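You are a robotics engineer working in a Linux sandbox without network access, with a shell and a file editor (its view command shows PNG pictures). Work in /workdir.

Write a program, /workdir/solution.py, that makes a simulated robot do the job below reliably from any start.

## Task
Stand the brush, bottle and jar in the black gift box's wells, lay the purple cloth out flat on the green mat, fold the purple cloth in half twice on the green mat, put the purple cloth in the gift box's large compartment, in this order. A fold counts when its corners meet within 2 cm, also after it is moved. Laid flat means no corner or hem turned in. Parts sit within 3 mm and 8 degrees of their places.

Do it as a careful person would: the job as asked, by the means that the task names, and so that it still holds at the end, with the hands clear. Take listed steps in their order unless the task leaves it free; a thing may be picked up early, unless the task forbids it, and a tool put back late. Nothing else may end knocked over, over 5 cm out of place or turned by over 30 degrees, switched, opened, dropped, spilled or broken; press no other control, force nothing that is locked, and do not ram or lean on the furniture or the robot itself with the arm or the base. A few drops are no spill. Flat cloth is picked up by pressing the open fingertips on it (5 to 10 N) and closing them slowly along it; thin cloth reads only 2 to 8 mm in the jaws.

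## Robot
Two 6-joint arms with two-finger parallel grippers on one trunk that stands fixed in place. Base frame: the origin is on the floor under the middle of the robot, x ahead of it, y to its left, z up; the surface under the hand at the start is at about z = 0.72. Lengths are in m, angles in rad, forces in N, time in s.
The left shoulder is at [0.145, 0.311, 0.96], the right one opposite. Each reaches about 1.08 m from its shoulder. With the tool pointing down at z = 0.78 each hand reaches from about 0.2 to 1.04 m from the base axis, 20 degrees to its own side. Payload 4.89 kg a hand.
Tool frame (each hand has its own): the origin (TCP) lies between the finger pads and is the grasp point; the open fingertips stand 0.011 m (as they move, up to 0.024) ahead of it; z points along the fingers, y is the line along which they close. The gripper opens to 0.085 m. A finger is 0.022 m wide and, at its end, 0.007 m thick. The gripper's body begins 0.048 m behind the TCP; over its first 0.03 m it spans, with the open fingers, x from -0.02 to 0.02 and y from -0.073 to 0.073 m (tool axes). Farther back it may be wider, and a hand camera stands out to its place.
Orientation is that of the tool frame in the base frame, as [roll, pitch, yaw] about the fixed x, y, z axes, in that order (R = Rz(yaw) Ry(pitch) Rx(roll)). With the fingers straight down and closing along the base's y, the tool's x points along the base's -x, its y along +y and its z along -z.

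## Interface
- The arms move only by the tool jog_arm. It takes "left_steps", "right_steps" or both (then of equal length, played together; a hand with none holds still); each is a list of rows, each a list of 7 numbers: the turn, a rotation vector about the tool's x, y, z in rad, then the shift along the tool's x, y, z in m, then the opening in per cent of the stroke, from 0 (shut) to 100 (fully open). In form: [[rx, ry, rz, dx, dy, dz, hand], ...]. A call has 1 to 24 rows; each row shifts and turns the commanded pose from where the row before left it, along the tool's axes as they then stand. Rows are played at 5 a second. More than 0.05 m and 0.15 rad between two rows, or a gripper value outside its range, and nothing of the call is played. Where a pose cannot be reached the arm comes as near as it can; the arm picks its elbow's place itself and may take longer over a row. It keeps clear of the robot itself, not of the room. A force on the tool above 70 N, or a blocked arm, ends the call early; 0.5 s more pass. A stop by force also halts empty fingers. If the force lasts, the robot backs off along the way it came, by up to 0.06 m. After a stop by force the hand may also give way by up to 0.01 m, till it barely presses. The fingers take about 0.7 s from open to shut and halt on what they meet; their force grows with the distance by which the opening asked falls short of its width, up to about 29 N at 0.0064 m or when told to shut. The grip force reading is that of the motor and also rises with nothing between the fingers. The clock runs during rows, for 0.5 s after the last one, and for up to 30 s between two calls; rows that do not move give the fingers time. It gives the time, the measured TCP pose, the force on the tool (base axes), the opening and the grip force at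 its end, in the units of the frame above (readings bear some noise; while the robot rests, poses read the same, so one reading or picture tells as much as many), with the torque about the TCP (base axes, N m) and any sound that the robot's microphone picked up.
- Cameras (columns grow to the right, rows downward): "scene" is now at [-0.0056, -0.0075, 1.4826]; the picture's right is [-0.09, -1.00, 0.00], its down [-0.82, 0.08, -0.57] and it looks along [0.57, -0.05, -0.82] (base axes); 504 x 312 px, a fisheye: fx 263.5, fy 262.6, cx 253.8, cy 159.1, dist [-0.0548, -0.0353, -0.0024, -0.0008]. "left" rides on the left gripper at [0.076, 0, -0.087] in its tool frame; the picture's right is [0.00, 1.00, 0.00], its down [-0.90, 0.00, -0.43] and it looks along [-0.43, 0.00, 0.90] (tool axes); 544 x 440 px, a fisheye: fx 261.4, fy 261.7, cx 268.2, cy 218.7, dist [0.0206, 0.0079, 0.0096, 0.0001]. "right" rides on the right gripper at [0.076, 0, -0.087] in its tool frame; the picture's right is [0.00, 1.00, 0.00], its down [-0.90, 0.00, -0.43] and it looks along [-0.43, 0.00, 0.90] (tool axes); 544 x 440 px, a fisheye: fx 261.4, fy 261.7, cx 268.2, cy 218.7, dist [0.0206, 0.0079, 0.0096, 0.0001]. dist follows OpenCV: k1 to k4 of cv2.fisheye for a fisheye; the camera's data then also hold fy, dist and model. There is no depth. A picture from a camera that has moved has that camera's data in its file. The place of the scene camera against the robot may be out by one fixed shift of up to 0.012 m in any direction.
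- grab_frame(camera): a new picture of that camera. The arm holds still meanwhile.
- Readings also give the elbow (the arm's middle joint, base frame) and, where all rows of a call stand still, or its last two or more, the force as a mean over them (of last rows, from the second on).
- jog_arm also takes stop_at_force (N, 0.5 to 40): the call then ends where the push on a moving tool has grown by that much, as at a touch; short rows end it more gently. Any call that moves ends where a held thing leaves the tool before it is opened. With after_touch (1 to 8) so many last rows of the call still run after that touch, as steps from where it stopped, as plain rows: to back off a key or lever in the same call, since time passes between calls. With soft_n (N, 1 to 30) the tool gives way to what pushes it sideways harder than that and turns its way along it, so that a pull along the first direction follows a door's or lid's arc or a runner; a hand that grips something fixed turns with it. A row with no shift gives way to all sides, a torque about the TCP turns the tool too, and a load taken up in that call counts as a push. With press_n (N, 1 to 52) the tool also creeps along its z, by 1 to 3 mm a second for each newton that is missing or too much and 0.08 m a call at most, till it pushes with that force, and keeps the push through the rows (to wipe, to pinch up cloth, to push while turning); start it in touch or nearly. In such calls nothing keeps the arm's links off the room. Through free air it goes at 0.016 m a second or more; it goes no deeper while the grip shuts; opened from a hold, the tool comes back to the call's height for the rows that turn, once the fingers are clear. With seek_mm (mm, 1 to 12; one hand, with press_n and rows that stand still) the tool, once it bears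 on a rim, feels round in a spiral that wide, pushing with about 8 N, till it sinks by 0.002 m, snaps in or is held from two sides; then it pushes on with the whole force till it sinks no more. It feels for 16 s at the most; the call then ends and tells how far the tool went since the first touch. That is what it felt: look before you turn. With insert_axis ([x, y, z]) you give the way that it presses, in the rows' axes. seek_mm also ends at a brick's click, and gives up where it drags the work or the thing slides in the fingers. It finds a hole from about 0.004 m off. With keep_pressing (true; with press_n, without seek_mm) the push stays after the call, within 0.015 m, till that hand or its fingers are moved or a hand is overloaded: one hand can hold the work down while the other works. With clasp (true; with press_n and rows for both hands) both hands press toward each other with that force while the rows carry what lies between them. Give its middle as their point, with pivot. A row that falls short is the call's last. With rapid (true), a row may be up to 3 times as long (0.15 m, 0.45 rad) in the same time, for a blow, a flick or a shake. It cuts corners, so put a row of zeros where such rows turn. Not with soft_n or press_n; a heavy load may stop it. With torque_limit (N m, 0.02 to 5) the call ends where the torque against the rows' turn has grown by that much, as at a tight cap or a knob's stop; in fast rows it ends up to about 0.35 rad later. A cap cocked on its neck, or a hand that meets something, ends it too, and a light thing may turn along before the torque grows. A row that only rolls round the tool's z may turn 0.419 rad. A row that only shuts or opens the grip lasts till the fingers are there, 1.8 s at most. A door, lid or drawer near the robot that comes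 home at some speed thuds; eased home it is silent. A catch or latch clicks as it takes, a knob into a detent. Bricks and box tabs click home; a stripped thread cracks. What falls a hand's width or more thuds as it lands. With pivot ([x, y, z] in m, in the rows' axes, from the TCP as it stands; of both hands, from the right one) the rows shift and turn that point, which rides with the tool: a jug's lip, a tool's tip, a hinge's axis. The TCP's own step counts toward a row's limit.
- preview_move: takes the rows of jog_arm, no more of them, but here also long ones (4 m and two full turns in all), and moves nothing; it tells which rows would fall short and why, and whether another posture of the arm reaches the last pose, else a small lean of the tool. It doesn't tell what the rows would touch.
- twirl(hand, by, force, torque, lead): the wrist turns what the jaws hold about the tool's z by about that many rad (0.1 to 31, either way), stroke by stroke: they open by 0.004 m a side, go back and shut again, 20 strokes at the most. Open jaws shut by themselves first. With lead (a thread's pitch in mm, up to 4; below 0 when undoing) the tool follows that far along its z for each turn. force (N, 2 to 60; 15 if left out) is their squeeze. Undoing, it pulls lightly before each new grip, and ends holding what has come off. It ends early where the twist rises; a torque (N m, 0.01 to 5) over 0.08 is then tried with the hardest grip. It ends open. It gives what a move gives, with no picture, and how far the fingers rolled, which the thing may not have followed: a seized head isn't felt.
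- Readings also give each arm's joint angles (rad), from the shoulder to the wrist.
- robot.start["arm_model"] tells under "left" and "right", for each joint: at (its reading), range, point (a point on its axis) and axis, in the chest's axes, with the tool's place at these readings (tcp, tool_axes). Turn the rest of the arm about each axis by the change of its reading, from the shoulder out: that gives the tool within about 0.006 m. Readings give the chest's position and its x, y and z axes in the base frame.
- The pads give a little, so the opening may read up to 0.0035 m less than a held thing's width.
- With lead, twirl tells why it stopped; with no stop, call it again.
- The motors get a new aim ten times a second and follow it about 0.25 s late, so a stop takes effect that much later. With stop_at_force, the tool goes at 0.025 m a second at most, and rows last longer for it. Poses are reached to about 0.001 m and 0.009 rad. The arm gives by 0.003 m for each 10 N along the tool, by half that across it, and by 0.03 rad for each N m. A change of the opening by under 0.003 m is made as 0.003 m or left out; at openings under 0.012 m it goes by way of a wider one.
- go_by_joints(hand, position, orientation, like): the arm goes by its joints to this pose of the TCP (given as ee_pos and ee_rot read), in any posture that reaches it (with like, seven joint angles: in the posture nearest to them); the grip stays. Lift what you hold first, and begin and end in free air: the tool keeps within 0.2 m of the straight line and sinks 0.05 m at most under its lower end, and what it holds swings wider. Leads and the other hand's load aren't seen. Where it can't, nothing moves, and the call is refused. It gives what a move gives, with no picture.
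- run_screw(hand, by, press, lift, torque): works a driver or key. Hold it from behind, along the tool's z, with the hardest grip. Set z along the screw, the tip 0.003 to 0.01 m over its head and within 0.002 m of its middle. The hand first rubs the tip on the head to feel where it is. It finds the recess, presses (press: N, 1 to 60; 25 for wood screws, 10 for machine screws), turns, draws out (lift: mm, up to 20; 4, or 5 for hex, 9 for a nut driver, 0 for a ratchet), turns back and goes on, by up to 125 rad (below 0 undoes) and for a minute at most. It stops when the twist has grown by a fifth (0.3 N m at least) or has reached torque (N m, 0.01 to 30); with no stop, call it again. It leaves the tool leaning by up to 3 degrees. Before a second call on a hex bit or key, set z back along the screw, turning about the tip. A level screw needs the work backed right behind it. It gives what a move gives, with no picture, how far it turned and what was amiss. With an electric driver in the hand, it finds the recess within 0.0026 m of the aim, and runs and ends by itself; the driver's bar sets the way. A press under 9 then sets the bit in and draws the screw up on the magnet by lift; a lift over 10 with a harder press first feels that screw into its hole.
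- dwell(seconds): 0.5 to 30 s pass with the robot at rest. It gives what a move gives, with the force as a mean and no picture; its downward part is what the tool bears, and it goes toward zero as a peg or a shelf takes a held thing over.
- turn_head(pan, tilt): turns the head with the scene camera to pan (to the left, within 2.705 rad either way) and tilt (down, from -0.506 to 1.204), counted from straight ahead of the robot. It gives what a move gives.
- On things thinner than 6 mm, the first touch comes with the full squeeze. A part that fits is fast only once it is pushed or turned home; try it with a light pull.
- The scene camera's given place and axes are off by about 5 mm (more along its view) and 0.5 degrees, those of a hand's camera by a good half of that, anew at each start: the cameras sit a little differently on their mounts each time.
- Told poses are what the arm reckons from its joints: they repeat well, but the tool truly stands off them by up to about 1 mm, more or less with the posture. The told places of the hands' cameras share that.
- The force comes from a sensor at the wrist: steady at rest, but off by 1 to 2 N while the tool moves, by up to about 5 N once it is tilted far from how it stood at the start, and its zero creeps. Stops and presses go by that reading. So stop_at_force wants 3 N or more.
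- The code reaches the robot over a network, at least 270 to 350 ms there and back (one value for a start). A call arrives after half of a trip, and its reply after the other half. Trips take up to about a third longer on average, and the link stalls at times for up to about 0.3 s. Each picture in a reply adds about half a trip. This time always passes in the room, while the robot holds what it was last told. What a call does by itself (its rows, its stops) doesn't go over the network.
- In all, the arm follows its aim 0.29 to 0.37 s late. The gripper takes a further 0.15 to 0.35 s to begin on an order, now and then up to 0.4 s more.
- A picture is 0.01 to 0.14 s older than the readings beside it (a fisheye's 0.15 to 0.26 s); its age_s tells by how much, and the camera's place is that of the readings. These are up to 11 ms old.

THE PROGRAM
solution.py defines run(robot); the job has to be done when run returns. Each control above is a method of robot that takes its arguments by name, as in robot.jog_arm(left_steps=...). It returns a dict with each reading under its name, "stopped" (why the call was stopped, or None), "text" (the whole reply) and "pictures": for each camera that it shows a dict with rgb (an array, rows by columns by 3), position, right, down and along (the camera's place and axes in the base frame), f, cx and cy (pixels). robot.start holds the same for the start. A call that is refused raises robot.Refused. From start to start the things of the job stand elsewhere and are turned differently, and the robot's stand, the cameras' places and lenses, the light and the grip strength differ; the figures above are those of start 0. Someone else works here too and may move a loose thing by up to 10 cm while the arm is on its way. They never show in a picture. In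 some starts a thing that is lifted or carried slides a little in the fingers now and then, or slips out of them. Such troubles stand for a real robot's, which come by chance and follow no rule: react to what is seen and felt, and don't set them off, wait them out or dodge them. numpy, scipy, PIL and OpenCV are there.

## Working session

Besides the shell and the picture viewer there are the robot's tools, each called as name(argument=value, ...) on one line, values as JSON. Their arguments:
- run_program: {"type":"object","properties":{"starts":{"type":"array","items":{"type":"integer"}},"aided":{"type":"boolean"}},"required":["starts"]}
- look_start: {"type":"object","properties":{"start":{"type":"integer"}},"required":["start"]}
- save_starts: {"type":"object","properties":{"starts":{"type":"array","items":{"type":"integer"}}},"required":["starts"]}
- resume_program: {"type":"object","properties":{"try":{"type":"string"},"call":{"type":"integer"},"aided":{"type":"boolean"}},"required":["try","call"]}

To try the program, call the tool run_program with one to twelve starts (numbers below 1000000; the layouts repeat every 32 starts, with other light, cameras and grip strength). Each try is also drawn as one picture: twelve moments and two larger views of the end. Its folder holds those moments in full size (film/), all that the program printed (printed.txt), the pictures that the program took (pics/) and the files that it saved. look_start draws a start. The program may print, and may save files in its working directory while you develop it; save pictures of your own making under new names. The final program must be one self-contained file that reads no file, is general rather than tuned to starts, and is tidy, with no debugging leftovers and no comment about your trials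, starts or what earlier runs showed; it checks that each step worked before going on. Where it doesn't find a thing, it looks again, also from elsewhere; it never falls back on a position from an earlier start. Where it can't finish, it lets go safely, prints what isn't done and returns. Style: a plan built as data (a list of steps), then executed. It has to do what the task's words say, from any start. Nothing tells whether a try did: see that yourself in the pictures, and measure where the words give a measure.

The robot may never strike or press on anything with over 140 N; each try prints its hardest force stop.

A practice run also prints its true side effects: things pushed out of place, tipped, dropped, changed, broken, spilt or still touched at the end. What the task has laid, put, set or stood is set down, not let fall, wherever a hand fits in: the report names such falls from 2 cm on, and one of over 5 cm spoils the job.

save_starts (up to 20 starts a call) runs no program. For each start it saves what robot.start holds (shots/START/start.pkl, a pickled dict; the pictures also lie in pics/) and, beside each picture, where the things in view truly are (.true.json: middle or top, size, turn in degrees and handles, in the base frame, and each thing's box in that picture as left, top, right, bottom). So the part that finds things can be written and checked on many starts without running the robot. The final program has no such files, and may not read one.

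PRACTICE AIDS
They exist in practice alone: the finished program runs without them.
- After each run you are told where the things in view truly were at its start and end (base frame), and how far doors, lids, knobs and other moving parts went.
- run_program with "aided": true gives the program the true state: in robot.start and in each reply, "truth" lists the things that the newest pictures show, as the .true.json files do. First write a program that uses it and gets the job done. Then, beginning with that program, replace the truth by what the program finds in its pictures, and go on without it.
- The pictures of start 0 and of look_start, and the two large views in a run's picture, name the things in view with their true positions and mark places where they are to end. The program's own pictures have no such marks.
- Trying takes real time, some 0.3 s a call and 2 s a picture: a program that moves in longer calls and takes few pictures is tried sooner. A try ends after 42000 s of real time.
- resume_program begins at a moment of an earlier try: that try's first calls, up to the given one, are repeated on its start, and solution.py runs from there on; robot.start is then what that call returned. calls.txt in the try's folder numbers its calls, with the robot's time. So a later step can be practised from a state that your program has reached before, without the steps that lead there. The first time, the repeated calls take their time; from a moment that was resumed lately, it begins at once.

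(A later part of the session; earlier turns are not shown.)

```bash
cd /workdir; cat dev/room.py; ls runs | tail -30; ls t
```

```text
# ---------------------------------------------------------------- the workplace

def free_from(obstacles, middle, way, half):
    """How far the obstacles keep from an oblong round `middle`, with its first side along `way`."""
    return (np.abs((obstacles[:, :2] - middle) @ np.transpose([way, leftward(way)])) - half).max(1).min()


class Workplace:
    """What is known of the table, and the ways of looking at it."""

    HIGH = TABLE + 0.38      # over everything on and beside the table
    LOW = TABLE + 0.14       # over everything on the box's board
    HANDY = 0.55             # how far ahead of the robot both hands work best
    TABLE_END = 0.745        # from the mat's middle, past the box; tall furniture stands beyond

    def __init__(self, robot):
        self.arms = Arms(robot)
        self.mat = self.box = self.board = self.box_hand = None
        self.parts, self.filled = {}, set()
        self.dice = np.random.default_rng(0)

    @property
    def middle(self):
        """How far out from the mat's middle both hands work best."""
        return self.HANDY - self.mat @ self.out

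    def spot(self, out, along):
        """The place so far out from the mat's middle, and so far along toward the box."""
        return self.mat + out * self.out + along * self.to_box

    def parking(self, hand):
        """Where a hand waits: high up before its shoulder, and well aside of the mat."""
        aside = self.arms.shoulder[hand][1]
        if self.box_hand:
            aside = max(aside, self.spot(self.middle, 0.5 if hand == self.box_hand else -0.45)[1], key=lambda y: y * aside)
        return pose((0.5, aside), self.HIGH + 0.08)

    def route(self, hand, q, aside):
        """A way to q over everything on the table; it rises and sinks so far `aside`, toward the arm's own side."""
        arms, now = self.arms, self.arms.pose(hand)
        z = max(q[2], self.HIGH if length(now[:2] - q[:2]) > 0.33 or now[2] > self.HIGH else self.LOW)
        if not aside:
            return [arms.drawn_in(hand, arms.raised(hand, z)), arms.drawn_in(hand, shifted(q, z=z - q[2])), q]
        side = np.array([0.0, np.copysign(aside, arms.shoulder[hand][1])])
        ends = [shifted(each, z=max(self.LOW - each[2], 0.0)) for each in (now, q)]
        first, last = (shifted(each, side * (each[2] < self.HIGH)) for each in ends)
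        over = [arms.drawn_in(hand, shifted(each, z=max(z - each[2], 0.0))) for each in (first, last)]
        return [ends[0], first, *over, last, ends[1], q]

    def best_routes(self, *choices):
        """The routes, to one of these choices of {hand: pose}, that keep the arms well apart with the least detour."""
        options = []
        for aside, poses in itertools.product((0.0, 0.12, 0.22), choices):
            routes = {hand: self.route(hand, q, aside) for hand, q in poses.items()}
            options.append((min(self.arms.least_gap(routes), 0.025) - 0.04 * aside, routes))
            if options[-1][0] > 0.02:
                break
        return max(options, key=lambda each: each[0])[1]

    def bring(self, poses, grip=None, staying=()):
        """Take hands to their poses, clear of each other; park any other that is not `staying`."""
        arms, parked = self.arms, {hand: self.parking(hand) for hand in HANDS if hand not in staying}
        parkers = {hand: q for hand, q in parked.items() if hand not in poses and length(arms.pose(hand) - q) > 0.03}
        if parkers and poses and arms.least_gap({hand: self.route(hand, q, 0.0) for hand, q in {**poses, **parkers}.items()}) < 0.03:
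            arms.move(self.best_routes(parkers, parked), rest=2)
            parkers = {}
        if poses or parkers:
            arms.move(self.best_routes({**poses, **parkers}), None if grip is None else dict.fromkeys(poses, grip), rest=2)

    def park(self):
        """Take both hands out of the way; one after the other where they hinder each other."""
        arms = self.arms
        try:
            return self.bring({})
        except Stuck:
            pass
        for aside in (0.22, 0.0, 0.12):
            for hand in sorted(HANDS, key=lambda hand: arms.place(hand)[0]):
                with contextlib.suppress(Trouble):
                    arms.move({hand: self.route(hand, self.parking(hand), aside)})

    def crowding(self, hand, q):
        """How deep the arm would come into the room beside the table, or into the other arm's, with the hand at q."""
        points = self.arms.links(hand, q)
        beyond = (points[:, :2] - self.mat) @ self.to_box - self.TABLE_END + 0.08
        return max(0.0, np.minimum(beyond, self.HIGH - points[:, 2]).max(), 0.38 - length(q[:2] - self.arms.shoulder[OTHER[hand]][:2]))

    def handiest(self, xy):
        """The hand that works at xy with the least strain."""
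        def strain(hand):
            q = pose(xy, TABLE + 0.05)
            return self.arms.stretch(hand, q) + 1.5 * self.crowding(hand, self.arms.within_reach(hand, q))
        return min(HANDS, key=strain)

    def views_of(self, hand, xy, z, turns):
        """Pictures with the hand above xy and its wrist turned several ways."""
        arms = self.arms
        ahead = arms.azimuth(hand, xy)
        turns = sorted(turns, reverse=bool(arms.pose(hand)[3] > ahead))
        views = []
        for turn in turns:
            self.bring({hand: pose(xy, z, ahead + turn)}, arms.grip[hand] if arms.squeeze(hand) > 3 else STROKE)
            views.append(arms.look(hand))
        return views

    def head_views(self, pans=(0.45, -0.45, 0.0), tilt=0.92):
        self.park()
        views = []
        for pan in pans:
            self.arms.call("turn_head", pan=pan, tilt=tilt)
            views.append(self.arms.look("scene"))
        return views

    def survey(self, attempt):
        """Find the mat, the box and its board with the head's camera."""
        views = self.head_views(np.array([0.45, -0.45, 0.0]) * (1 + 0.5 * attempt), 0.92 + 0.15 * (-1) ** attempt * attempt)
        corners = mat_corners(views)
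        if corners is None:
            raise Trouble("the green mat is not in sight")
        self.mat = corners.mean(0)
        score, self.box = max((box_roughly(view, self.mat, 0.6) for view in views), key=lambda found: found[0])
        if score < 0.5:
            raise Trouble("the gift box is not in sight")
        self.board = board_edge(views, self.box.place)
        ways = [unit(side) for side in corners - np.roll(corners, 1, 0)]
        self.to_box = max(ways, key=lambda way: way @ (self.box.place[:2] - self.mat))
        self.out = max(leftward(self.to_box), -leftward(self.to_box), key=lambda way: way[0])
        self.left = leftward(self.out)
        self.box_hand = "left" if self.to_box @ self.left > 0 else "right"
        DBG.log("mat", self.mat, "out", self.out, "box", score, self.box.place)  # dbg

    def calibrate(self, attempt):
        """Measure how each hand's camera sits on its mount, and its colour cast, from views of the mat; then the mat."""
        arms, corrected = self.arms, []
        for hand in HANDS:
            offset = self.mat - arms.shoulder[hand][:2]
            centre = self.mat - unit(offset) * np.clip(length(offset) - 0.65, -0.06, 0.12)
            arms.mount[hand], arms.tinge[hand], views = np.zeros(6), (0.0, 0.0), []
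            for turn, aside, height in ((-2.0, 0.07, 0.28), (0.0, -0.07, 0.28), (2.0, 0.07, 0.28), (2.2, -0.05, 0.14),
                                        (0.7, 0.06, 0.14), (-0.7, -0.06, 0.14), (-2.2, 0.0, 0.14)):
                xy = centre + aside * leftward(unit(offset))
                views += self.views_of(hand, xy, TABLE + height + 0.01 * attempt, [turn])
            error = mount_error(views, centre)
            DBG.log("mount", hand, error * 1000)  # dbg
            if length(error[:3]) > 0.016 or length(error[3:]) > 0.035:
                raise Trouble(f"the {hand} camera's views of the mat do not agree")
            arms.mount[hand], arms.tinge[hand] = error, colour_cast(views)
            DBG.log("tinge", np.round(arms.tinge[hand], 2))  # dbg
            corrected += [view.remounted(error) for view in views[:3]]
        corners = mat_corners(corrected)
        if corners is not None and length(corners.mean(0) - self.mat) < 0.03:
            self.mat = corners.mean(0)

    def spot_box(self, hand, attempt):
        """Roughly where the box has gone, as seen from high above it or else by the head."""
        views = self.head_views() if attempt % 2 else self.views_of(hand, self.box.place[:2], self.HIGH, [0.75 * attempt])
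        score, box = max((box_roughly(view, self.box.place, 0.17) for view in views), key=lambda found: found[0])
        DBG.log("spot box", score, box.place)  # dbg
        return box if score > 0.4 else self.box

    def find_box(self, hand):
        """Measure where the box stands now, looking wider for it if it has gone from its place."""
        guess = self.box
        for attempt in range(4):
            views = self.views_of(hand, guess((0.09, 0.0, 0.0))[:2], self.LOW + 0.01, (-1.57, 0.0, 1.57))
            box, share = box_nearby(views, guess, self.filled)
            DBG.box(box, share)  # dbg
            if share > 0.55 and length(box.place - guess.place) < 0.03:
                for part in PARTS:
                    if part.well in self.filled:
                        self.parts[part.name] = box * self.box.inverse() * self.parts[part.name]
                self.box = box
                return views
            guess = box if share > 0.55 else self.spot_box(hand, attempt)
        raise Trouble("the gift box could not be measured")

    def find_part(self, part):
        """Find roughly where a part is, with ever wider looks."""
        known = self.parts.get(part.name)
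        centre = self.box.place[:2] if known is None else known.place[:2]
        away = unit(centre - self.arms.shoulder[self.handiest(centre)][:2])
        for xy in (centre, centre + 0.15 * away, (centre + self.mat) / 2, centre - 0.15 * away):
            views = self.views_of(self.handiest(xy), xy, self.HIGH - 0.03, (-2.0, 0.0, 2.0))
            for each in PARTS:
                if each is part or each.name not in self.parts:
                    frame, overlap = spot_part(each, views, xy, 0.42)
                    DBG.part("spot", each, frame, overlap)  # dbg
                    if overlap > 0.45:
                        self.parts[each.name] = frame
                    elif each is part:
                        self.parts.pop(part.name, None)
            if part.name in self.parts:
                return
        raise Trouble(f"the {part.name} is not in sight")

    def measure_part(self, part, hand):
        """Measure a part from close by; False if it is not near where it was last seen."""
        for _ in range(3):
            xy = self.parts[part.name](UP * part.height / 2)[:2]
            views = self.views_of(hand, xy, self.LOW, (-1.57, 0.0, 1.57))
            frame, overlap = spot_part(part, views, xy, 0.14)
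            if overlap > 0.45:
                frame, overlap = part_closely(part, views, frame, (1.5, 0.8))
            DBG.part("measure", part, frame, overlap)  # dbg
            if overlap <= 0.45:
                return False
            self.parts[part.name] = frame
            if length(frame(UP * part.height / 2)[:2] - xy) < 0.025 and overlap > 0.58:
                return True
        return False

    def floor(self, xy):
        """How far above the table the fingertips would come to bear at xy."""
        inside = (np.abs(self.box.inverse()(at_height(xy, TABLE))[:2]) < BOX[:2] / 2).all()
        return self.box(COMPARTMENT)[2] - TABLE if inside else 0.0

    def obstacles(self, but=None):
        """Points on the box, the parts and the board; for work on a part, without that part and the board."""
        rim = oblong(BOX[:2] - BOX_WALL, 0.004)[0]
        clouds = [self.box(at_height(rim, z)) for z in (BOX[2], BOX[2] - 0.012)] + [self.board] * (but is None)
        for part in PARTS:
            if part is not but and part.name in self.parts:
                points = np.vstack([piece.points for piece in part.pieces])
                if not part.round:
                    points = at_height(oblong((part.width, 0.1), 0.005)[0], part.height)
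                clouds.append(self.parts[part.name](points))
        return np.vstack(clouds)

    def within_mat(self, points):
        """How far the points keep within the mat's edges."""
        return (MAT / 2 - np.abs((points - self.mat) @ np.transpose([self.out, self.to_box]))).min()
021_start75
021_start76
021_start78
021_start79
021_start81
021_start84
022_start32
022_start37
022_start38
022_start40
022_start41
022_start43
022_start44
022_start46
022_start47
022_start49
022_start53
022_start83
023_start65
023_start66
023_start67
023_start68
023_start71
023_start74
023_start77
023_start80
023_start82
023_start86
023_start89
023_start95
a1.py
apex.py
bd.py
bl.py
blunt.py
box3.py
bx.py
c1.py
c2.py
c3.py
c4.py
c5.py
col.py
corn.py
creep.py
crop.py
cu.py
cz.py
dc.py
ed23.py
err.pkl
fh.py
flat.py
fs.py
hem.py
hg.py
hm.py
inl.py
j.py
l19.py
lay.py
lay2.py
m2.py
mock.py
mt.py
nips.py
outl.pkl
p1.py
plans.py
prof.py
pv.py
reach.py
seat.py
seat2.py
shear.py
short.py
sides.py
sub.py
top.py
tr.py
trans.py
v1.py
v2.py
v3.py
v4.py
v5.py
w1.py
w2.py
w3.py
wb.py
wells.py
z.py
zoom.py
```

```bash
cd /workdir; grep -h -n "rough\|iron\|crimp\|heights\|unpinch\|hem v\|TROUBLE" runs/023_start89/log.txt | cut -c1-230 | tail -60
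```

```text
68: 406.6      unpinch [('left', array([ 0.2,  0.1, -0.2]), np.float64(0.0091)), ('right', array([-1. , -0.5,  0.3]), np.float64(0.0044))]
70: 416.1 hem v 57 open 0.31 top 50 sides [ 61 273  66 162] dg [229 208] [[221, -280, 7], [176, -317, 24], [237, -52, 1], [232, -118, 1]]
77: 456.7      unpinch [('left', array([ 0.2, -0.5,  1.5]), np.float64(0.0091)), ('right', array([-1.6, -0.3,  2. ]), np.float64(0.0032))]
90: 546.3      unpinch [('left', array([ 0.4,  0.3, -0.2]), np.float64(0.0065)), ('right', array([-1.2, -1. ,  0.9]), np.float64(0.0067))]
92: 555.8 hem v 62 open 0.38 top 32 sides [151 210 179 116] dg [266  58] [[200, -21, 1], [107, -140, 1], [264, -279, 1], [164, -131, 1]]
99: 596.1      unpinch [('left', array([-0.8, -1.2,  5.8]), np.float64(0.003)), ('right', array([-2. , -0.6,  1. ]), np.float64(0.0068))]
120: 681.1      unpinch [('left', array([0.3, 0.6, 1. ]), np.float64(0.0057)), ('right', array([-0.8, -0.9,  1. ]), np.float64(0.0052))]
122: 690.6 hem v 67 open 0.68 top 36 sides [188 274 157 180] dg [301 253] [[188, -282, 4], [5, -322, 23], [-2, -49, 1], [142, -109, 19]]
129: 733.4      unpinch [('left', array([0.5, 0.1, 0.6]), np.float64(0.0027)), ('right', array([-0.1, -1.1,  1.6]), np.float64(0.0025))]
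131: 746.9 hem v 70 open 0.91 top 27 sides [271 274 251 269] dg [390 362] [[147, -349, 10], [-123, -332, 11], [-113, -58, 1], [137, -80, 1]]
138: 787.6      unpinch [('left', array([-1.2, -1.2,  4.4]), np.float64(0.0022)), ('right', array([-1.7, -0.1,  4. ]), np.float64(0.0028))]
139: 797.0 rough v 72 open 0.99 top 11 sides [273 277 276 279] dg [412 369] [[257, -343, 6], [-15, -320, 11], [-25, -43, 4], [250, -64, 1]]
142: 822.6 rough v 75 open 0.97 top 11 sides [271 278 276 276] dg [412 365] [[184, -186, 6], [-87, -172, 11], [-108, 105, 4], [168, 89, 1]]
144: 829.4      heights v 77 [8. 2. 0. 4.] true [11.  4.  1.  6.] gaps [12.  2. 13.  5.] true [23. -1. 20. -1.]
145: 829.4      iron 2 2 0.15
146: 844.7      unpinch [('right', array([-1.4, -1. ,  3.1]), np.float64(0.0031)), ('left', array([-1.2, -0.1,  6.2]), np.float64(0.0029))]
147: 852.6 rough v 78 open 0.98 top 11 sides [277 277 277 279] dg [414 369] [[192, -187, 6], [-85, -172, 11], [-103, 104, 4], [174, 91, 1]]
149: 859.4      heights v 80 [ 1. -2.  4.  8.] true [ 4.  1.  6. 11.] gaps [ 1. 13.  1. 13.] true [-2. 19. -4. 23.]
150: 859.4      iron 2 1 0.15
151: 874.2      unpinch [('right', array([-1.6, -1.5,  3.3]), np.float64(0.0029)), ('left', array([-1.9, -0.9,  6.4]), np.float64(0.0024))]
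153: 882.2 rough v 81 open 0.99 top 11 sides [278 277 276 280] dg [414 369] [[199, -184, 6], [-78, -168, 11], [-95, 108, 4], [181, 95, 1]]
155: 889.0      heights v 83 [ 2. -2.  4.  8.] true [ 4.  1.  6. 11.] gaps [ 0. 12.  2. 12.] true [-3. 18. -3. 23.]
156: 889.0      iron 2 3 0.37
157: 907.3      unpinch [('left', array([ 1. , -0.7,  7.6]), np.float64(0.0023)), ('right', array([-1.1,  1.3,  7.3]), np.float64(0.0029))]
159: 917.8 rough v 84 open 0.98 top 17 sides [280 285 279 275] dg [413 378] [[194, -182, 6], [-86, -176, 17], [-100, 108, 3], [179, 93, 1]]
161: 924.6      heights v 86 [-1.  0.  3. 13.] true [ 3.  1.  6. 17.] gaps [ 2. 11.  1. 10.] true [-2. 18. -2. 14.]
162: 924.6      crimp 3
165: 947.3      unpinch [('left', array([ 0.6, -0.4,  3.3]), np.float64(0.0024))]
166: 956.7 rough v 87 open 0.99 top 17 sides [282 281 277 278] dg [414 376] [[186, -193, 6], [-96, -183, 17], [-109, 97, 2], [168, 84, 1]]
168: 963.6      heights v 89 [ 2.  1.  2. 12.] true [ 2.  1.  6. 17.] gaps [ 2. 11. -0. 11.] true [-1. 18. -5. 19.]
169: 963.6      iron 2 3 0.38
170: 981.2      unpinch [('left', array([ 1.9, -0.7,  8.4]), np.float64(0.0022)), ('right', array([-0.1,  0.5,  5.9]), np.float64(0.0026))]
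171: 993.4 rough v 90 open 0.98 top 17 sides [283 283 278 276] dg [412 379] [[181, -194, 6], [-102, -188, 17], [-114, 94, 3], [164, 81, 1]]
174: 993.4 hem v 90 open 0.98 top 17 sides [283 283 278 276] dg [412 379] [[181, -194, 6], [-102, -188, 17], [-114, 94, 3], [164, 81, 1]]
183:1043.8      unpinch [('left', array([ 0.7, -0.4,  0.6]), np.float64(0.0027)), ('right', array([-1. , -1.2,  0.6]), np.float64(0.003))]
```

```bash
cd /workdir; cat t/cz.py t/flat.py dev/off.py; cat t/mock.py | head -120
```

```text
import sys; sys.path.insert(0,'/workdir/dev')
from off import *
N=load('core','things')
ims=[];labs=[]
for a in sys.argv[2:]:
    r,s,n,k=a.split(':'); v=pkl_view(f'/workdir/runs/{r}_start{s}/d/v{int(n):03d}.pkl')
    c=np.array(v.truth['purple cloth']['own_corners'])[int(k)]
    p=v.project(c); x,y=p.round().astype(int); h=int(0.04*260/np.linalg.norm(c-v.place))
    im=cv2.copyMakeBorder(v.rgb,h,h,h,h,cv2.BORDER_CONSTANT)[y:y+2*h,x:x+2*h]
    im=cv2.resize(np.clip(im*1.6,0,255).astype(np.uint8),(240,240),interpolation=cv2.INTER_CUBIC); cv2.circle(im,(120,120),3,(255,255,0),1)
    ims.append(im); labs.append(a+' z%d'%((c[2]-.72)*1000))
show(ims,int(sys.argv[1]),labels=labs)
import sys,re,glob
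run=sys.argv[1]
for d in sorted(glob.glob(f'/workdir/runs/{run}_start*'),key=lambda r:int(r.split('start')[1])):
    L=open(d+'/log.txt').read().splitlines(); out=[]; t0=None
    for i,l in enumerate(L):
        m=re.match(r'\s*([\d.]+) (.*)',l)
        if not m: continue
        t=float(m[1]); r=m[2].strip()
        if t0 is None and ('PARTS DONE' in r or 'STEP lay' in r): t0=t
        if t0 is None: continue
        k=re.match(r'(heap|kite|hem|rough) v (\d+) open ([\d.]+)',r)
        if k:
            s=f"{k[1][0].upper() if k[1]!='heap' else 'P'}{int(float(k[3])*100)}"
            if k[1]=='rough': s+='(%.0f)'%float(L[i+1].split('flaw')[1])
            out.append(s)
        elif r.startswith('span'): out.append('s'+str(int(float(r.split()[2])*1000)))
        elif r.startswith('iron'): out.append('i'+r.split()[1])
        elif r.startswith('slide'): out.append('slide')
        elif 'TROUBLE' in r: out.append('!'+r.split()[2][:4]+r.split()[-1][:4])
        elif r.startswith('flat v'): out.append(f'FLAT@{t-t0:.0f}')
        elif r.startswith('FOLDED1'): out.append('F1:'+'/'.join(re.findall(r'\((\d+),',r)))
        elif r.startswith('FOLDED2'): out.append('F2:'+r.split()[1])
    print(d.split('start')[1],' '.join(out))
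"""offline helpers"""
import sys, json, pickle, glob, os
sys.path.insert(0, '/workdir/dev')
import numpy as np, cv2
from PIL import Image
NS = {}
class _N:
    def __getattr__(s, k): return lambda *a, **k: None
def load(*parts):
    NS['DBG'] = _N()
    for p in parts:
        exec(compile(open(f'/workdir/dev/{p}.py').read(), p + '.py', 'exec'), NS)
    return NS
def file_view(path):
    j = json.load(open(path + '.json'))
    j = j.get('camera', j)
    j['rgb'] = np.array(Image.open(path + '.png').convert('RGB'))
    v = NS['View'](j, None, (0., 0.)); v.opening = None if 'scene' in path else 100
    return v
def pkl_view(path):
    d = pickle.load(open(path, 'rb'))
    v = NS['View'].__new__(NS['View']); v.__dict__.update(d['view']); v.truth = d['truth']; v.readings = d['readings']
    return v
def show(ims, cols, name='/workdir/v/a.png', labels=None):
    h = max(i.shape[0] for i in ims); w = max(i.shape[1] for i in ims)
    rows = (len(ims) + cols - 1) // cols
    W = np.zeros((rows * h, cols * w, 3), np.uint8)
    for k, i in enumerate(ims):
        if i.ndim == 2: i = np.dstack([i] * 3)
        i = np.ascontiguousarray(i.astype(np.uint8))
        if labels: cv2.putText(i, str(labels[k]), (2, 11), cv2.FONT_HERSHEY_PLAIN, 0.9, (255, 255, 0), 1)
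        W[(k // cols) * h:(k // cols) * h + i.shape[0], (k % cols) * w:(k % cols) * w + i.shape[1]] = i
    cv2.imwrite(name, W[..., ::-1]); print(W.shape)
"""dry run of the cloth steps on a kinematic stand-in (no physics)"""
import sys, os, pickle, json, glob
import numpy as np
sys.path.insert(0,'/workdir/t')
os.makedirs('/tmp/mock_start4',exist_ok=True); os.chdir('/tmp/mock_start4')
src=open('/workdir/solution.py').read(); exec(compile(src,'solution.py','exec'),globals())
def truth_of(s):
    T={}
    for f in glob.glob(f'/workdir/shots/{s}/pics/*.true.json'):
        j=json.load(open(f))
        for t in (j if isinstance(j,list) else j['things']): T[t['name']]=t
    return T
class Mock:
    class Refused(Exception): pass
    def __init__(s,n):
        s.start=pickle.load(open(f'/workdir/shots/{n}/start.pkl','rb')); s.r={k:v for k,v in s.start.items() if k!='pictures'}; s.worst=(9,); s.lean=0; s.short=0
    def reply(s,**k): return dict(s.r,text='',**k)
    def frame(s,h): return Frame(s.r[h+'_ee_pos'],Rotation.from_euler('xyz',s.r[h+'_ee_rot']).as_matrix())
    def jog_arm(s,**k):
        stopped=None; hands=[h for h in HANDS if h+'_steps' in k]
        for i in range(len(k[hands[0]+'_steps'])):
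            for h in hands:
                row=np.array(k[h+'_steps'][i]); m=3 if k.get('rapid') else 1
                if length(row[:3])>0.15*m and not (length(row[:2])<1e-6 and abs(row[2])<0.419) or length(row[3:6])>0.05*m or not -1e-9<=row[6]<=100+1e-9: raise s.Refused(str(row))
                old=s.frame(h); f=old*Frame(row[3:6],turned(row[:3])); op=row[6]*0.00085
                if 'stop_at_force' in k and (f(UP*fingertip(op))[2]<TABLE+0.001 or f.place[2]>0.95 and i>2): stopped='touch'
                s.r[h+'_ee_pos']=f.place; s.r[h+'_ee_rot']=Rotation.from_matrix(f.axes).as_euler('xyz')
                s.r[h+'_opening']=max(op,0.007); s.r[h+'_grasp_force']=20*(op==0)
                dy=wrap(pose_of(f)[3]-pose_of(old)[3]-s.arms.posture(h,pose_of(f))[0]+s.arms.posture(h,pose_of(old))[0])
                j=list(s.r[h+'_joint angles']); j[6]+=dy*(1 if h=='left' else -1); s.r[h+'_joint angles']=j
                if os.environ.get('X') and (length(pose_of(f)[4:])>0.8 or s.arms.stretch(h,pose_of(f))>0.012): print(h,pose_of(f).round(2),round(s.arms.stretch(h,pose_of(f)),3),[x.name for x in traceback.extract_stack()[-8:-3]])
                s.lean=max(s.lean,length(pose_of(f)[4:])); s.short=max(s.short,s.arms.stretch(h,pose_of(f)))
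            a=s.arms.apart({h:pose_of(s.frame(h)) for h in HANDS}); s.worst=min(s.worst,(round(a,3),traceback.extract_stack()[-5].name,traceback.extract_stack()[-6].name))
            if a<0 and os.environ.get('W'): print(round(a,3),traceback.extract_stack()[-5].name,traceback.extract_stack()[-6].name,[pose_of(s.frame(h)).round(2).tolist() for h in HANDS])
            s.r['t']+=0.2
            if stopped: break
        s.r['t']+=1
        return s.reply(stopped=stopped)
    def grab_frame(s,camera): return s.reply(pictures=s.start['pictures'],stopped=None)
    def turn_head(s,**k): return s.reply(stopped=None)
def poly(c,pts,room): 
    P=np.array([c+room.out*a+room.left*b for a,b in pts]); return Outline(np.vstack([np.linspace(a,b,40,endpoint=False) for a,b in zip(P,np.roll(P,-1,0))]),False)
def setup(n):
    T=truth_of(n); r=Mock(n); room=Workplace(r); r.arms=room.arms; b=T['black gift box']; DBG.arms=room.arms; DBG.truth=T
    room.box=Frame(np.array(b['centre'])-UP*0.015,turned(UP*np.radians(b['yaw']))); room.mat=np.array(T['green mat']['top'][:2])
    room.to_box=max([heading(np.radians(T['green mat']['yaw'])+k*np.pi/2) for k in range(4)],key=lambda w:w@(room.box.place[:2]-room.mat))
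    room.out=max(leftward(room.to_box),-leftward(room.to_box),key=lambda w:w[0]); room.left=leftward(room.out)
    room.box_hand='left' if room.to_box@room.left>0 else 'right'
    bd=T.get('care set board'); c=np.array(bd.get('centre',bd.get('top'))[:2]) if bd else room.mat+0.39*room.to_box
    room.board=at_height(c+oblong(BOARD[:2],0.005)[0]@np.array([heading(np.radians(bd['yaw'])),leftward(heading(np.radians(bd['yaw'])))] if bd else [room.to_box,room.out]),TABLE+0.008)
    return T,r,room
if __name__=='__main__':
  for n in map(int,sys.argv[1:]):
    T,r,room=setup(n); H=Pincher(room); S=Spreader(H); F=Folder(H); V['cap']=1e9; t0=time.time()
    for p in PARTS: room.parts[p.name]=Fitter(room).seat(p)
    h=SIDE/2; sq=[(h,h),(-h,h),(-h,-h),(h,-h)]; sg=1 if room.box_hand=='left' else -1
    script=[lambda xy:poly(np.array(T['purple cloth']['centre'][:2]),[(0.1,0),(0,0.06),(-0.07,0),(0,-0.08)],room)]*2+[
      lambda xy:poly(xy,[(0,-0.3*sg),(0.06,-0.05*sg),(0,0.03*sg),(-0.06,-0.05*sg)],room),
      lambda xy:poly(xy,[(-0.06,0),(0.14,-0.19),(0.14,0.19)],room),
      lambda xy:poly(xy,[(h,0.1),(-h,0.1),(-h,-0.1),(h,-0.1)],room),
      lambda xy:poly(xy,[(0.1,h),(-0.13,h),(-0.13,-h),(0.1,-h)],room),
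      ] if os.environ.get('FULL') else [lambda xy:poly(S.work_spot(),sq,room)]*2
    def rect(xy,lead,a,b):
        P=np.array([xy+lead*a*i+leftward(lead)*b*j for i,j in ((1,1),(-1,1),(-1,-1),(1,-1))]); return Outline(np.vstack([np.linspace(p,q,40,endpoint=False) for p,q in zip(P,np.roll(P,-1,0))]),False)
    def cloth_outline(views,near,*a,**k):
        xy=np.array(near[:2])
        if len(F.folds)==2: return rect(xy,F.folds[1],h/2,h/2)
        if len(F.folds)==1: return rect(xy,F.folds[0],h/2,h)
        return script.pop(0)(xy) if script else poly(xy,sq,room)
    marks=[]
    DBG.heights=lambda *a:None; Pincher.corner_heights=(lambda f:lambda s,o:f(s,o)*0)(Pincher.corner_heights)
    def log(*a):
        if a[0]=='TROUBLE': print('   ',n,a[1],[f.name for f in traceback.extract_tb(a[1].__traceback__)])
        elif os.environ.get('L') and isinstance(a[0],str) and a[0].strip() in ('laying','slide','iron','take fold','stowing','stow hand','pat'):
            with np.printoptions(precision=2,suppress=True): print(*a)
    DBG.log=log
    def mark(t): marks.append('%s %.3f %.2f'%(t,r.worst[0],r.lean)); r.worst=(9,); r.lean=0
    st=Pincher.still_there; Pincher.still_there=lambda s,*a: st(s,*a) or True; room.find_box=lambda h:None; hr=F.hem_reaches; F.hem_reaches=lambda h:(hr(h),[0.13])[1]
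    try:
        V.update(variant(int(os.environ.get('K',n)))); V["cap"]=1e9; S.lay_flat(0); o=H.find(); mark('flat')
        for i in range(4): S.iron(o,i); S.crimp(o,i); o=H.find()
        mark('iron'); F.fold_once(0); mark('f1'); F.fold_again(0); mark('f2'); F.even_up(0); mark('even'); F.stow(0); mark('stow'); res='ok'
    except Trouble as t: res=str(t)+str([f.name for f in traceback.extract_tb(t.__traceback__)])
    except IndexError: res='script ran out'
    Pincher.still_there=st
    print(n,res,len(script),'t',round(r.r['t']),' | '.join(marks),'short',round(r.short,3),'work',S.work_spot().round(2),'mat',room.mat.round(2),S.mat_spot().round(2),round(time.time()-t0))
```

```bash
cd /workdir; python t/flat.py 023; python t/flat.py 022; python t/cz.py 6 023:89:75:1 023:89:75:3 023:89:76:1 023:89:77:1 023:89:76:3 023:89:77:3 023:89:84:1 023:89:85:1 023:89:86:1 023:89:84:3 023:89:85:3 023:89:86:3
```

```text
65 P24 K28 s265 H41 s188 H75 !slipfing P42 K39 s217 H55 !armsway P53 K37 s246 H52 s236 H60 s210 H82 s200
66 P18 K31 s235 H41 s179 H55 s229 H79 s197 R93(26) slide R97(13) i2 R96(11) H96 s228 R97(8) i2 R95(21) i2 R96(16) P96 K41 s188 H66 s208
67 P20 K38 !purpfing K48 s317 H44 s197 H80 s211 R94(14) H94 s208 R97(18) i2 R98(8) FLAT@356 F1:4/13 F2:104 !fingclot F2:104 F2:130 !fingclot F2:128 F2:125 !purpcomp
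68 P21 K33 s232 H38 s201 H90 s217 R98(7) slide R98(8) i2 R100(6) FLAT@298 F1:5/9 F2:23 F2:12
71 P18 K30 s275 H33 s257 H46 s183 H81 s215 H93 s209 H93 s213 H89 s208 H94 s222 H95 s214 H94 s209 H96 s220
74 P19 K32 s286 H49 s237 R95(14) slide R96(14) i2 R99(8) FLAT@223 F1:18/12 F2:22 F2:22 F2:21
77 P19 K56 s186 H56 s182 H79 s221 H93 s209 H95 s211 R99(10) i2 R99(7) FLAT@374 F1:9/12 F2:16 F2:19 F2:19
80 P30 K35 s294 H38 s196 H76 !armway H76 s230 H95 s215 H95 s222 H95 s198 H93 s198 H95 s221 H96 s218
82 P20 K28 s248 H62 s213 H90 s217 H95 s212 H91 s216 H95 s217 H95 s213 H95 s217 H97 s208 H96 s213
86 P22 K35 s219 H45 s222 H79 s229 R94(18) i2 R97(12) H97 s231 R97(18) i2 R97(17) i2 R98(18) P98 K37 s199 H62 s229 H94 s211
89 P21 K24 s188 H31 s237 P33 K28 s205 H38 s207 P40 K33 s168 H68 s205 H91 s217 R99(20) slide R97(18) i2 R98(20) i2 R99(18) i2 R98(18) R99(18) i2 R98(18) H98 s208
95 P19 K39 s284 H76 s206 R94(19) i2 R96(9) i2 R97(9) FLAT@236 F1:43/23 F2:180 !fingclot F2:181 F2:183 !purpcomp !purpsigh
32 P18 K38 s207 P42 K38 s222 H42 s331 P45 K43 s195 P39 K33 s323 H45 s230 H91 s210 R95(18) slide
37 P23 K51 s197 R93(17) slide R98(8) i2 R98(7) i2 R98(7) FLAT@194 F1:5/4 F2:17 F2:16 P27 K25 s173 P21 K46 s214 H90 s218 R96(24) slide R98(8) i2 R97(9) slide R98(10) i2
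38 P20 K56 s250 H72 s228 R98(11) i2 R97(11) i2 R97(10) i2 R99(9) FLAT@240 F1:6/33 F2:56 F2:60 P28 P20 K53 s187 H74 s230 H93 s218 H94 s221 H98 s226 H95 s218
40 P24 K30 s266 H43 s208 R94(20) slide R97(10) i2 P35 K48 s168 H49 s197 R95(16) slide R98(10) i2 R98(6) FLAT@429 F1:1/11 F2:11 F2:14
41 P18 K35 s273 H38 s292 H65 s233 R95(5) slide R97(4) FLAT@223 F1:10/27 F2:36 F2:123 !purpcomp P28 K40 s253 H76 s212
43 P21 K28 s282 H42 s247 H81 s208 R94(14) i2 R96(12) i2 R96(8) i2 R96(7) FLAT@300 F1:5/22 F2:39 F2:22
44 P26 K34 s288 H35 s209 H83 s221 R97(16) slide R97(14) i2 R100(8) i2 R99(7) FLAT@270 F1:10/2 F2:26 F2:15
46 P20 K28 s276 H43 s298 P42 K38 s192 H59 s231 H89 s213 H88 !purpfing K54 s181 P64 K63 s174 H82 s217
47 P21 K25 s248 H36 s225 H88 s222 R97(14) i2 R97(9) i1 R98(6) FLAT@248 F1:10/7 !fingfold F1:10/3 !fingfold F1:10/4 !fingfold F1:10/3 !fingfold
49 P27 K26 s279 H38 s191 H67 s220 H89 s206 R95(24) slide R97(18) i2 R98(16) i2 R97(18) i2 R97(19) H97 s213 R96(17) i2 R98(13) i2 R95(22) i2 R97(20) i2
53 P23 K33 s257 H36 s204 R92(26) i2 R94(13) i2 R97(5) slide R95(5) FLAT@220 F1:10/9 F2:29 F2:32 P26 K28 s222 H36 s348 H49 s186 H68 !slipfing K59 s203 H60 s224
83 P28 K36 s216 H55 s230 R97(10) slide R97(7) slide R98(8) i2 R99(4) slide R98(5) H98 s221 R97(15) slide R98(10) slide R98(10) i2 R98(5) slide R100(5) FLAT@462 !armway FLAT@482 F1:10/19 !fingfold F1:7/22 F2:78 F2:176 !purpcomp
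(480, 1440, 3)
```

View /workdir/v/a.png

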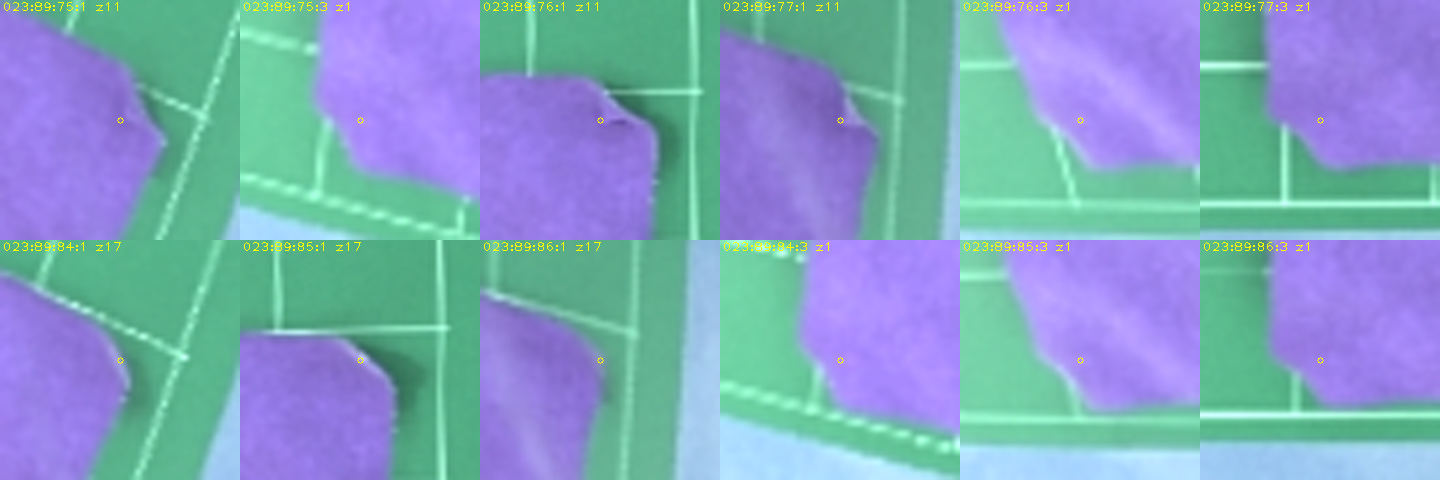

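```bash
cd /workdir; for r in 021 022 023; do for d in runs/${r}_start*; do grep -h "reaches\|FOLDED\|flat v\|pinched v\|  seen\|take fold" $d/log.txt | awk -v d=$d '/flat v/{on=1} on{print d": "$0}' | sed 's/runs\///; s/_start/:/' ; done; done > /tmp/f.txt; python - <<'E'
import re
cur=None
L=open('/tmp/f.txt').read().splitlines()
for i,l in enumerate(L):
    if 'FOLDED1' in l:
        tag=l.split(': ')[0]
        j=i
        while 'reaches' not in L[j]: j-=1
        k=j
        while 'flat v' not in L[k]: k-=1
        print(tag, 'flat',re.search(r'sides \[(.*?)\] dg \[(.*?)\]',L[k]).groups(), 'z',[int(x) for x in re.findall(r', (\d+)\]',L[k])], L[j].split('reaches')[1], L[j-1].split(']',1)[1], '\n      ', L[i].split('FOLDED1')[1], L[i-1].split('seen')[1][:50])
E
```

```text
021:34 flat ('289 289 289 291', '410 409') z [6, 6, 11, 2]  [129. 135. 130. 131.]  [[129, -151, -12], [127, 143, -11], [-129, 144, -7], [-129, -149, -15]] 
        [(9, [6, -5, -4]), (9, [0, -3, -9])]  0.5 [139 289 147 289] gaps [ 2  0  5 -2] [ 2  1  
021:69 flat ('290 286 292 294', '410 412') z [4, 1, 3, 4]  [131. 129. 128. 130.]  [[129, 147, -14], [131, -143, -17], [-125, -147, -13], [-130, 144, -14]] 
        [(7, [1, 3, -6]), (1, [0, 0, -1])]  0.52 [145 291 146 295] gaps [3 2 3 1] [3 2 3 1] f
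021:69 flat ('290 286 292 294', '410 412') z [4, 1, 3, 4]  [118. 115. 116. 115.]  [[117, 74, -18], [-113, 74, -10], [-112, 73, -9], [114, 75, -12]] 
        [(7, [1, 3, -6]), (2, [-1, -1, -1])]  0.49 [145 280 146 277] gaps [ 2  3  3 -1] [ 2  3 
021:70 flat ('292 297 296 297', '419 417') z [1, 1, 2, 2]  [127. 129. 130. 132.]  [[-132, 146, -18], [-131, -146, -18], [131, -149, -17], [132, 146, -17]] 
        [(3, [-3, -1, 1]), (4, [0, 4, 2])]  0.52 [293 146 294 146] gaps [ 4  4  0 -1] [ 4  4 
021:72 flat ('289 290 292 297', '414 412') z [1, 8, 3, 1]  [131. 130. 128. 133.]  [[-132, 146, -17], [-128, -143, -11], [130, -144, -15], [128, 147, -16]] 
        [(3, [-1, 1, 3]), (11, [-2, 6, 9])]  0.51 [295 142 293 145] gaps [2 5 0 0] [2 5 0 0] f
021:72 flat ('289 290 292 297', '414 412') z [1, 8, 3, 1]  [129. 117. 120. 137.]  [[116, 81, -10], [-129, 58, -8], [-143, 54, -18], [115, 81, -13]] 
        [(4, [0, 2, 3]), (17, [-2, 14, 10])]  0.5 [296 141 280 145] gaps [ 5  7 -2 -1] [ 5  7 -
021:75 flat ('295 295 291 296', '418 414') z [8, 4, 3, 1]  [134. 129. 130. 131.]  [[130, -149, -9], [131, 145, -12], [-133, 145, -14], [-131, -147, -15]] 
        [(11, [5, -10, 0]), (4, [0, -2, -4])]  0.51 [144 291 147 293] gaps [4 1 4 0] [4 1 4 0] f
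021:76 flat ('293 289 291 295', '417 409') z [8, 9, 8, 2]  [134. 128. 130. 132.]  [[-130, 151, -10], [-129, -142, -9], [132, -145, -10], [130, 147, -16]] 
        [(10, [4, -8, -4]), (13, [2, -3, -12])]  0.52 [146 296 143 295] gaps [4 0 3 1] [4 0 3 1] f
021:78 flat ('293 282 295 297', '411 414') z [6, 2, 8, 3]  [131. 124. 129. 131.]  [[131, -150, -12], [131, 144, -16], [-125, 148, -11], [-132, -149, -15]] 
        [(9, [1, 1, 9]), (12, [-8, 4, 8])]  0.51 [291 143 292 145] gaps [ 2 -1  2  2] [ 2 -1 
021:79 flat ('294 296 295 288', '416 414') z [2, 6, 1, 5]  [116. 113. 117. 119.]  [[118, -147, -15], [115, 148, -10], [-116, 149, -15], [-117, -149, -12]] 
        [(14, [5, -10, -7]), (25, [-24, -9, 0])]  0.51 [302 139 285 146] gaps [15  4  1 -5] [24  6 
021:81 flat ('292 284 290 294', '411 410') z [4, 7, 3, 2]  [135. 130. 129. 130.]  [[-128, -152, -13], [130, -142, -10], [127, 149, -14], [-130, 144, -15]] 
        [(7, [-3, -5, 4]), (5, [-3, -2, 4])]  0.51 [146 295 145 289] gaps [ 0  4  4 -3] [ 0  4 
021:84 flat ('292 293 295 295', '420 411') z [3, 2, 1, 5]  [131. 129. 130. 130.]  [[131, 149, -14], [-129, 142, -15], [-132, -150, -16], [130, -146, -12]] 
        [(8, [1, 6, -5]), (5, [3, 4, -1])]  0.51 [290 143 294 147] gaps [2 2 0 2] [2 2 0 2] f
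022:37 flat ('296 291 281 295', '412 411') z [1, 1, 1, 7]  [130. 128. 129. 130.]  [[132, 148, -15], [-130, 142, -15], [-124, -149, -15], [130, -148, -10]] 
        [(5, [-1, 4, -2]), (4, [-3, -1, -2])]  0.51 [144 291 146 292] gaps [1 2 5 1] [1 2 5 1] f
022:38 flat ('288 291 292 293', '418 405') z [3, 1, 3, 2]  [124. 129. 129. 131.]  [[-128, 145, -16], [-125, -142, -18], [127, -156, -18], [131, 137, -17]] 
        [(6, [0, 5, -4]), (33, [33, 0, -1])]  0.51 [292 142 290 147] gaps [4 2 2 3] [4 2 2 3] f
022:40 flat ('285 288 287 287', '411 400') z [1, 14, 7, 6]  [128. 130. 131. 131.]  [[-130, -146, -17], [125, -141, -3], [128, 150, -11], [-126, 144, -12]] 
        [(1, [-1, 0, 1]), (11, [3, -7, 8])]  0.51 [294 142 290 143] gaps [ 4  3  0 -2] [ 4  3 
022:41 flat ('286 295 292 287', '419 401') z [1, 5, 2, 14]  [131. 128. 132. 131.]  [[129, 152, -18], [-131, 143, -14], [-130, -154, -16], [128, -136, -5]] 
        [(10, [5, -8, 2]), (27, [4, -20, 18])]  0.51 [284 144 303 141] gaps [ 0 -2  4  4] [ 4 -2 
022:43 flat ('280 289 291 284', '404 405') z [5, 13, 9, 4]  [130. 129. 127. 129.]  [[129, -147, -12], [126, 140, -3], [-129, 142, -7], [-127, -150, -11]] 
        [(5, [1, -2, -5]), (22, [13, -14, -10])]  0.51 [289 144 292 144] gaps [2 2 1 3] [2 2 1 3] f
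022:44 flat ('293 290 287 296', '417 407') z [1, 9, 1, 1]  [130. 125. 130. 133.]  [[133, -149, -17], [129, 145, -8], [-131, 147, -17], [-128, -143, -17]] 
        [(10, [-1, -9, -3]), (2, [-2, -1, -1])]  0.51 [293 142 294 143] gaps [1 4 1 4] [1 4 1 4] f
022:47 flat ('286 294 292 286', '408 411') z [4, 4, 1, 3]  [129. 131. 131. 133.]  [[-129, 141, -15], [-129, -147, -13], [130, -147, -17], [129, 145, -16]] 
        [(10, [2, -4, 9]), (7, [-1, 3, 6])]  0.51 [145 291 144 288] gaps [ 1  3  4 -1] [ 1  3 
022:47 flat ('286 294 292 286', '408 411') z [4, 4, 1, 3]  [111. 118. 129. 114.]  [[124, 58, -10], [-115, 69, -15], [-118, 68, -20], [128, 60, -20]] 
        [(10, [2, -5, 9]), (3, [2, -1, 2])]  0.45 [280 143 252 144] gaps [ 5 12  0  1] [ 5 12 
022:47 flat ('286 294 292 286', '408 411') z [4, 4, 1, 3]  [121. 101. 112. 119.]  [[109, 57, -10], [-113, 85, -17], [-112, 87, -20], [114, 58, -20]] 
        [(10, [1, -5, 9]), (4, [3, -2, 2])]  0.45 [271 142 256 144] gaps [4 8 0 2] [4 8 0 2] f
022:47 flat ('286 294 292 286', '408 411') z [4, 4, 1, 3]  [123. 101. 111. 119.]  [[109, 57, -11], [-113, 83, -18], [-112, 86, -21], [114, 59, -21]] 
        [(10, [1, -5, 9]), (3, [2, -2, 2])]  0.45 [273 142 253 144] gaps [5 8 0 2] [5 8 4 2] f
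022:53 flat ('285 291 285 283', '413 395') z [8, 4, 2, 24]  [130. 132. 129. 132.]  [[130, -150, -11], [130, 145, -14], [-128, 151, -15], [-122, -133, 6]] 
        [(10, [-1, 8, 6]), (9, [-4, 6, 6])]  0.51 [143 288 143 298] gaps [ 5 -2  2  1] [ 5 -2 
022:83 flat ('292 294 294 289', '416 411') z [2, 4, 1, 4]  [118. 129. 128. 130.]  [[-127, -146, -14], [-129, 146, -14], [114, 157, -16], [131, -137, -14]] 
        [(10, [4, -9, 1]), (19, [-12, -14, 2])]  0.51 [146 302 143 288] gaps [-2 10  3  3] [-2 10 
022:83 flat ('292 294 294 289', '416 411') z [2, 4, 1, 4]  [137. 120. 127. 135.]  [[-134, 65, -17], [116, 69, -17], [135, 56, -20], [-128, 69, -20]] 
        [(7, [4, -6, 1]), (22, [-11, -19, 2])]  0.5 [146 298 141 287] gaps [0 9 4 2] [0 9 4 2] fl
023:67 flat ('284 288 293 292', '412 406') z [2, 3, 1, 4]  [129. 126. 131. 131.]  [[-133, 143, -15], [-131, -147, -11], [127, -154, -16], [128, 141, -13]] 
        [(4, [-3, 2, 1]), (13, [-5, 10, 7])]  0.5 [143 294 145 285] gaps [ 2  3  4 -2] [ 2  3  
023:68 flat ('287 295 294 289', '414 410') z [1, 5, 3, 1]  [133. 131. 130. 129.]  [[129, -149, -17], [-129, -147, -13], [-130, 148, -14], [130, 143, -17]] 
        [(5, [2, 4, 3]), (9, [-3, 8, 1])]  0.51 [144 288 143 297] gaps [ 5 -1 -1  5] [ 5 -1 
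023:74 flat ('289 287 282 292', '409 405') z [9, 14, 1, 2]  [132. 127. 131. 131.]  [[-129, -147, -5], [126, -137, -3], [124, 152, -16], [-132, 144, -14]] 
        [(18, [3, -1, 18]), (12, [-6, -6, 8])]  0.5 [298 145 282 142] gaps [ 3  4 -1 -2] [ 3  4  
023:77 flat ('287 289 291 283', '407 406') z [6, 10, 5, 4]  [133. 128. 128. 126.]  [[-123, -145, -12], [-125, 143, -7], [130, 148, -13], [131, -144, -14]] 
        [(9, [6, 2, -7]), (12, [6, -2, -10])]  0.52 [295 143 293 147] gaps [1 1 2 3] [1 1 2 3] f
023:95 flat ('286 292 293 281', '412 402') z [6, 2, 1, 1]  [128. 130. 135. 118.]  [[-109, 157, -13], [140, 141, -16], [129, -153, -17], [-132, -131, -17]] 
        [(43, [39, -18, -1]), (23, [-3, -23, 0])]  0.53 [153 292 142 301] gaps [13  5 -1  5] [13  5 
```

```bash
cd /workdir; cat dev/grid.py; FLOW=1 python dev/grid.py 023 160 'heap|kite|hem|rough' 71,80,82,89,86,66
```

```text
"""grid.py RUNPREFIX CELL [pattern] : one row per start of the debug pictures"""
import sys,glob,re,os
from PIL import Image, ImageDraw
pre,cell=sys.argv[1],int(sys.argv[2]); pat=sys.argv[3] if len(sys.argv)>3 else ''
only=sys.argv[4].split(',') if len(sys.argv)>4 else None
runs=sorted(glob.glob(f'/workdir/runs/{pre}_*'),key=lambda r:int(re.findall(r'start(\d+)',r)[0]))
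if only: runs=[r for r in runs if re.findall(r'start(\d+)',r)[0] in only]
rows=[[(re.findall(r'start(\d+)',r)[0],f) for f in sorted(glob.glob(r+'/d/*.png')) if re.search(pat,os.path.basename(f))] for r in runs]
maxc=2000//cell
if max(map(len,rows))>maxc or max(map(len,rows))*2<=maxc or os.environ.get('FLOW'):
    flat=[x for r in rows for x in r]; rows=[flat[i:i+maxc] for i in range(0,len(flat),maxc)]
W=Image.new('RGB',(cell*max(map(len,rows)),cell*len(rows)))
for i,r in enumerate(rows):
    for j,(s,f) in enumerate(r):
        im=Image.open(f).convert('RGB'); im.thumbnail((cell,cell),Image.LANCZOS) if max(im.size)>=cell else None
        if max(im.size)<cell: k=cell/max(im.size); im=im.resize((int(im.width*k),int(im.height*k)),Image.LANCZOS)
        ImageDraw.Draw(im).text((2,2),s+':'+os.path.basename(f)[:-4],fill=(255,255,0))
        W.paste(im,(j*cell,i*cell))
W.save('/workdir/v/a.png'); print(W.size)
(1920, 1120)
```

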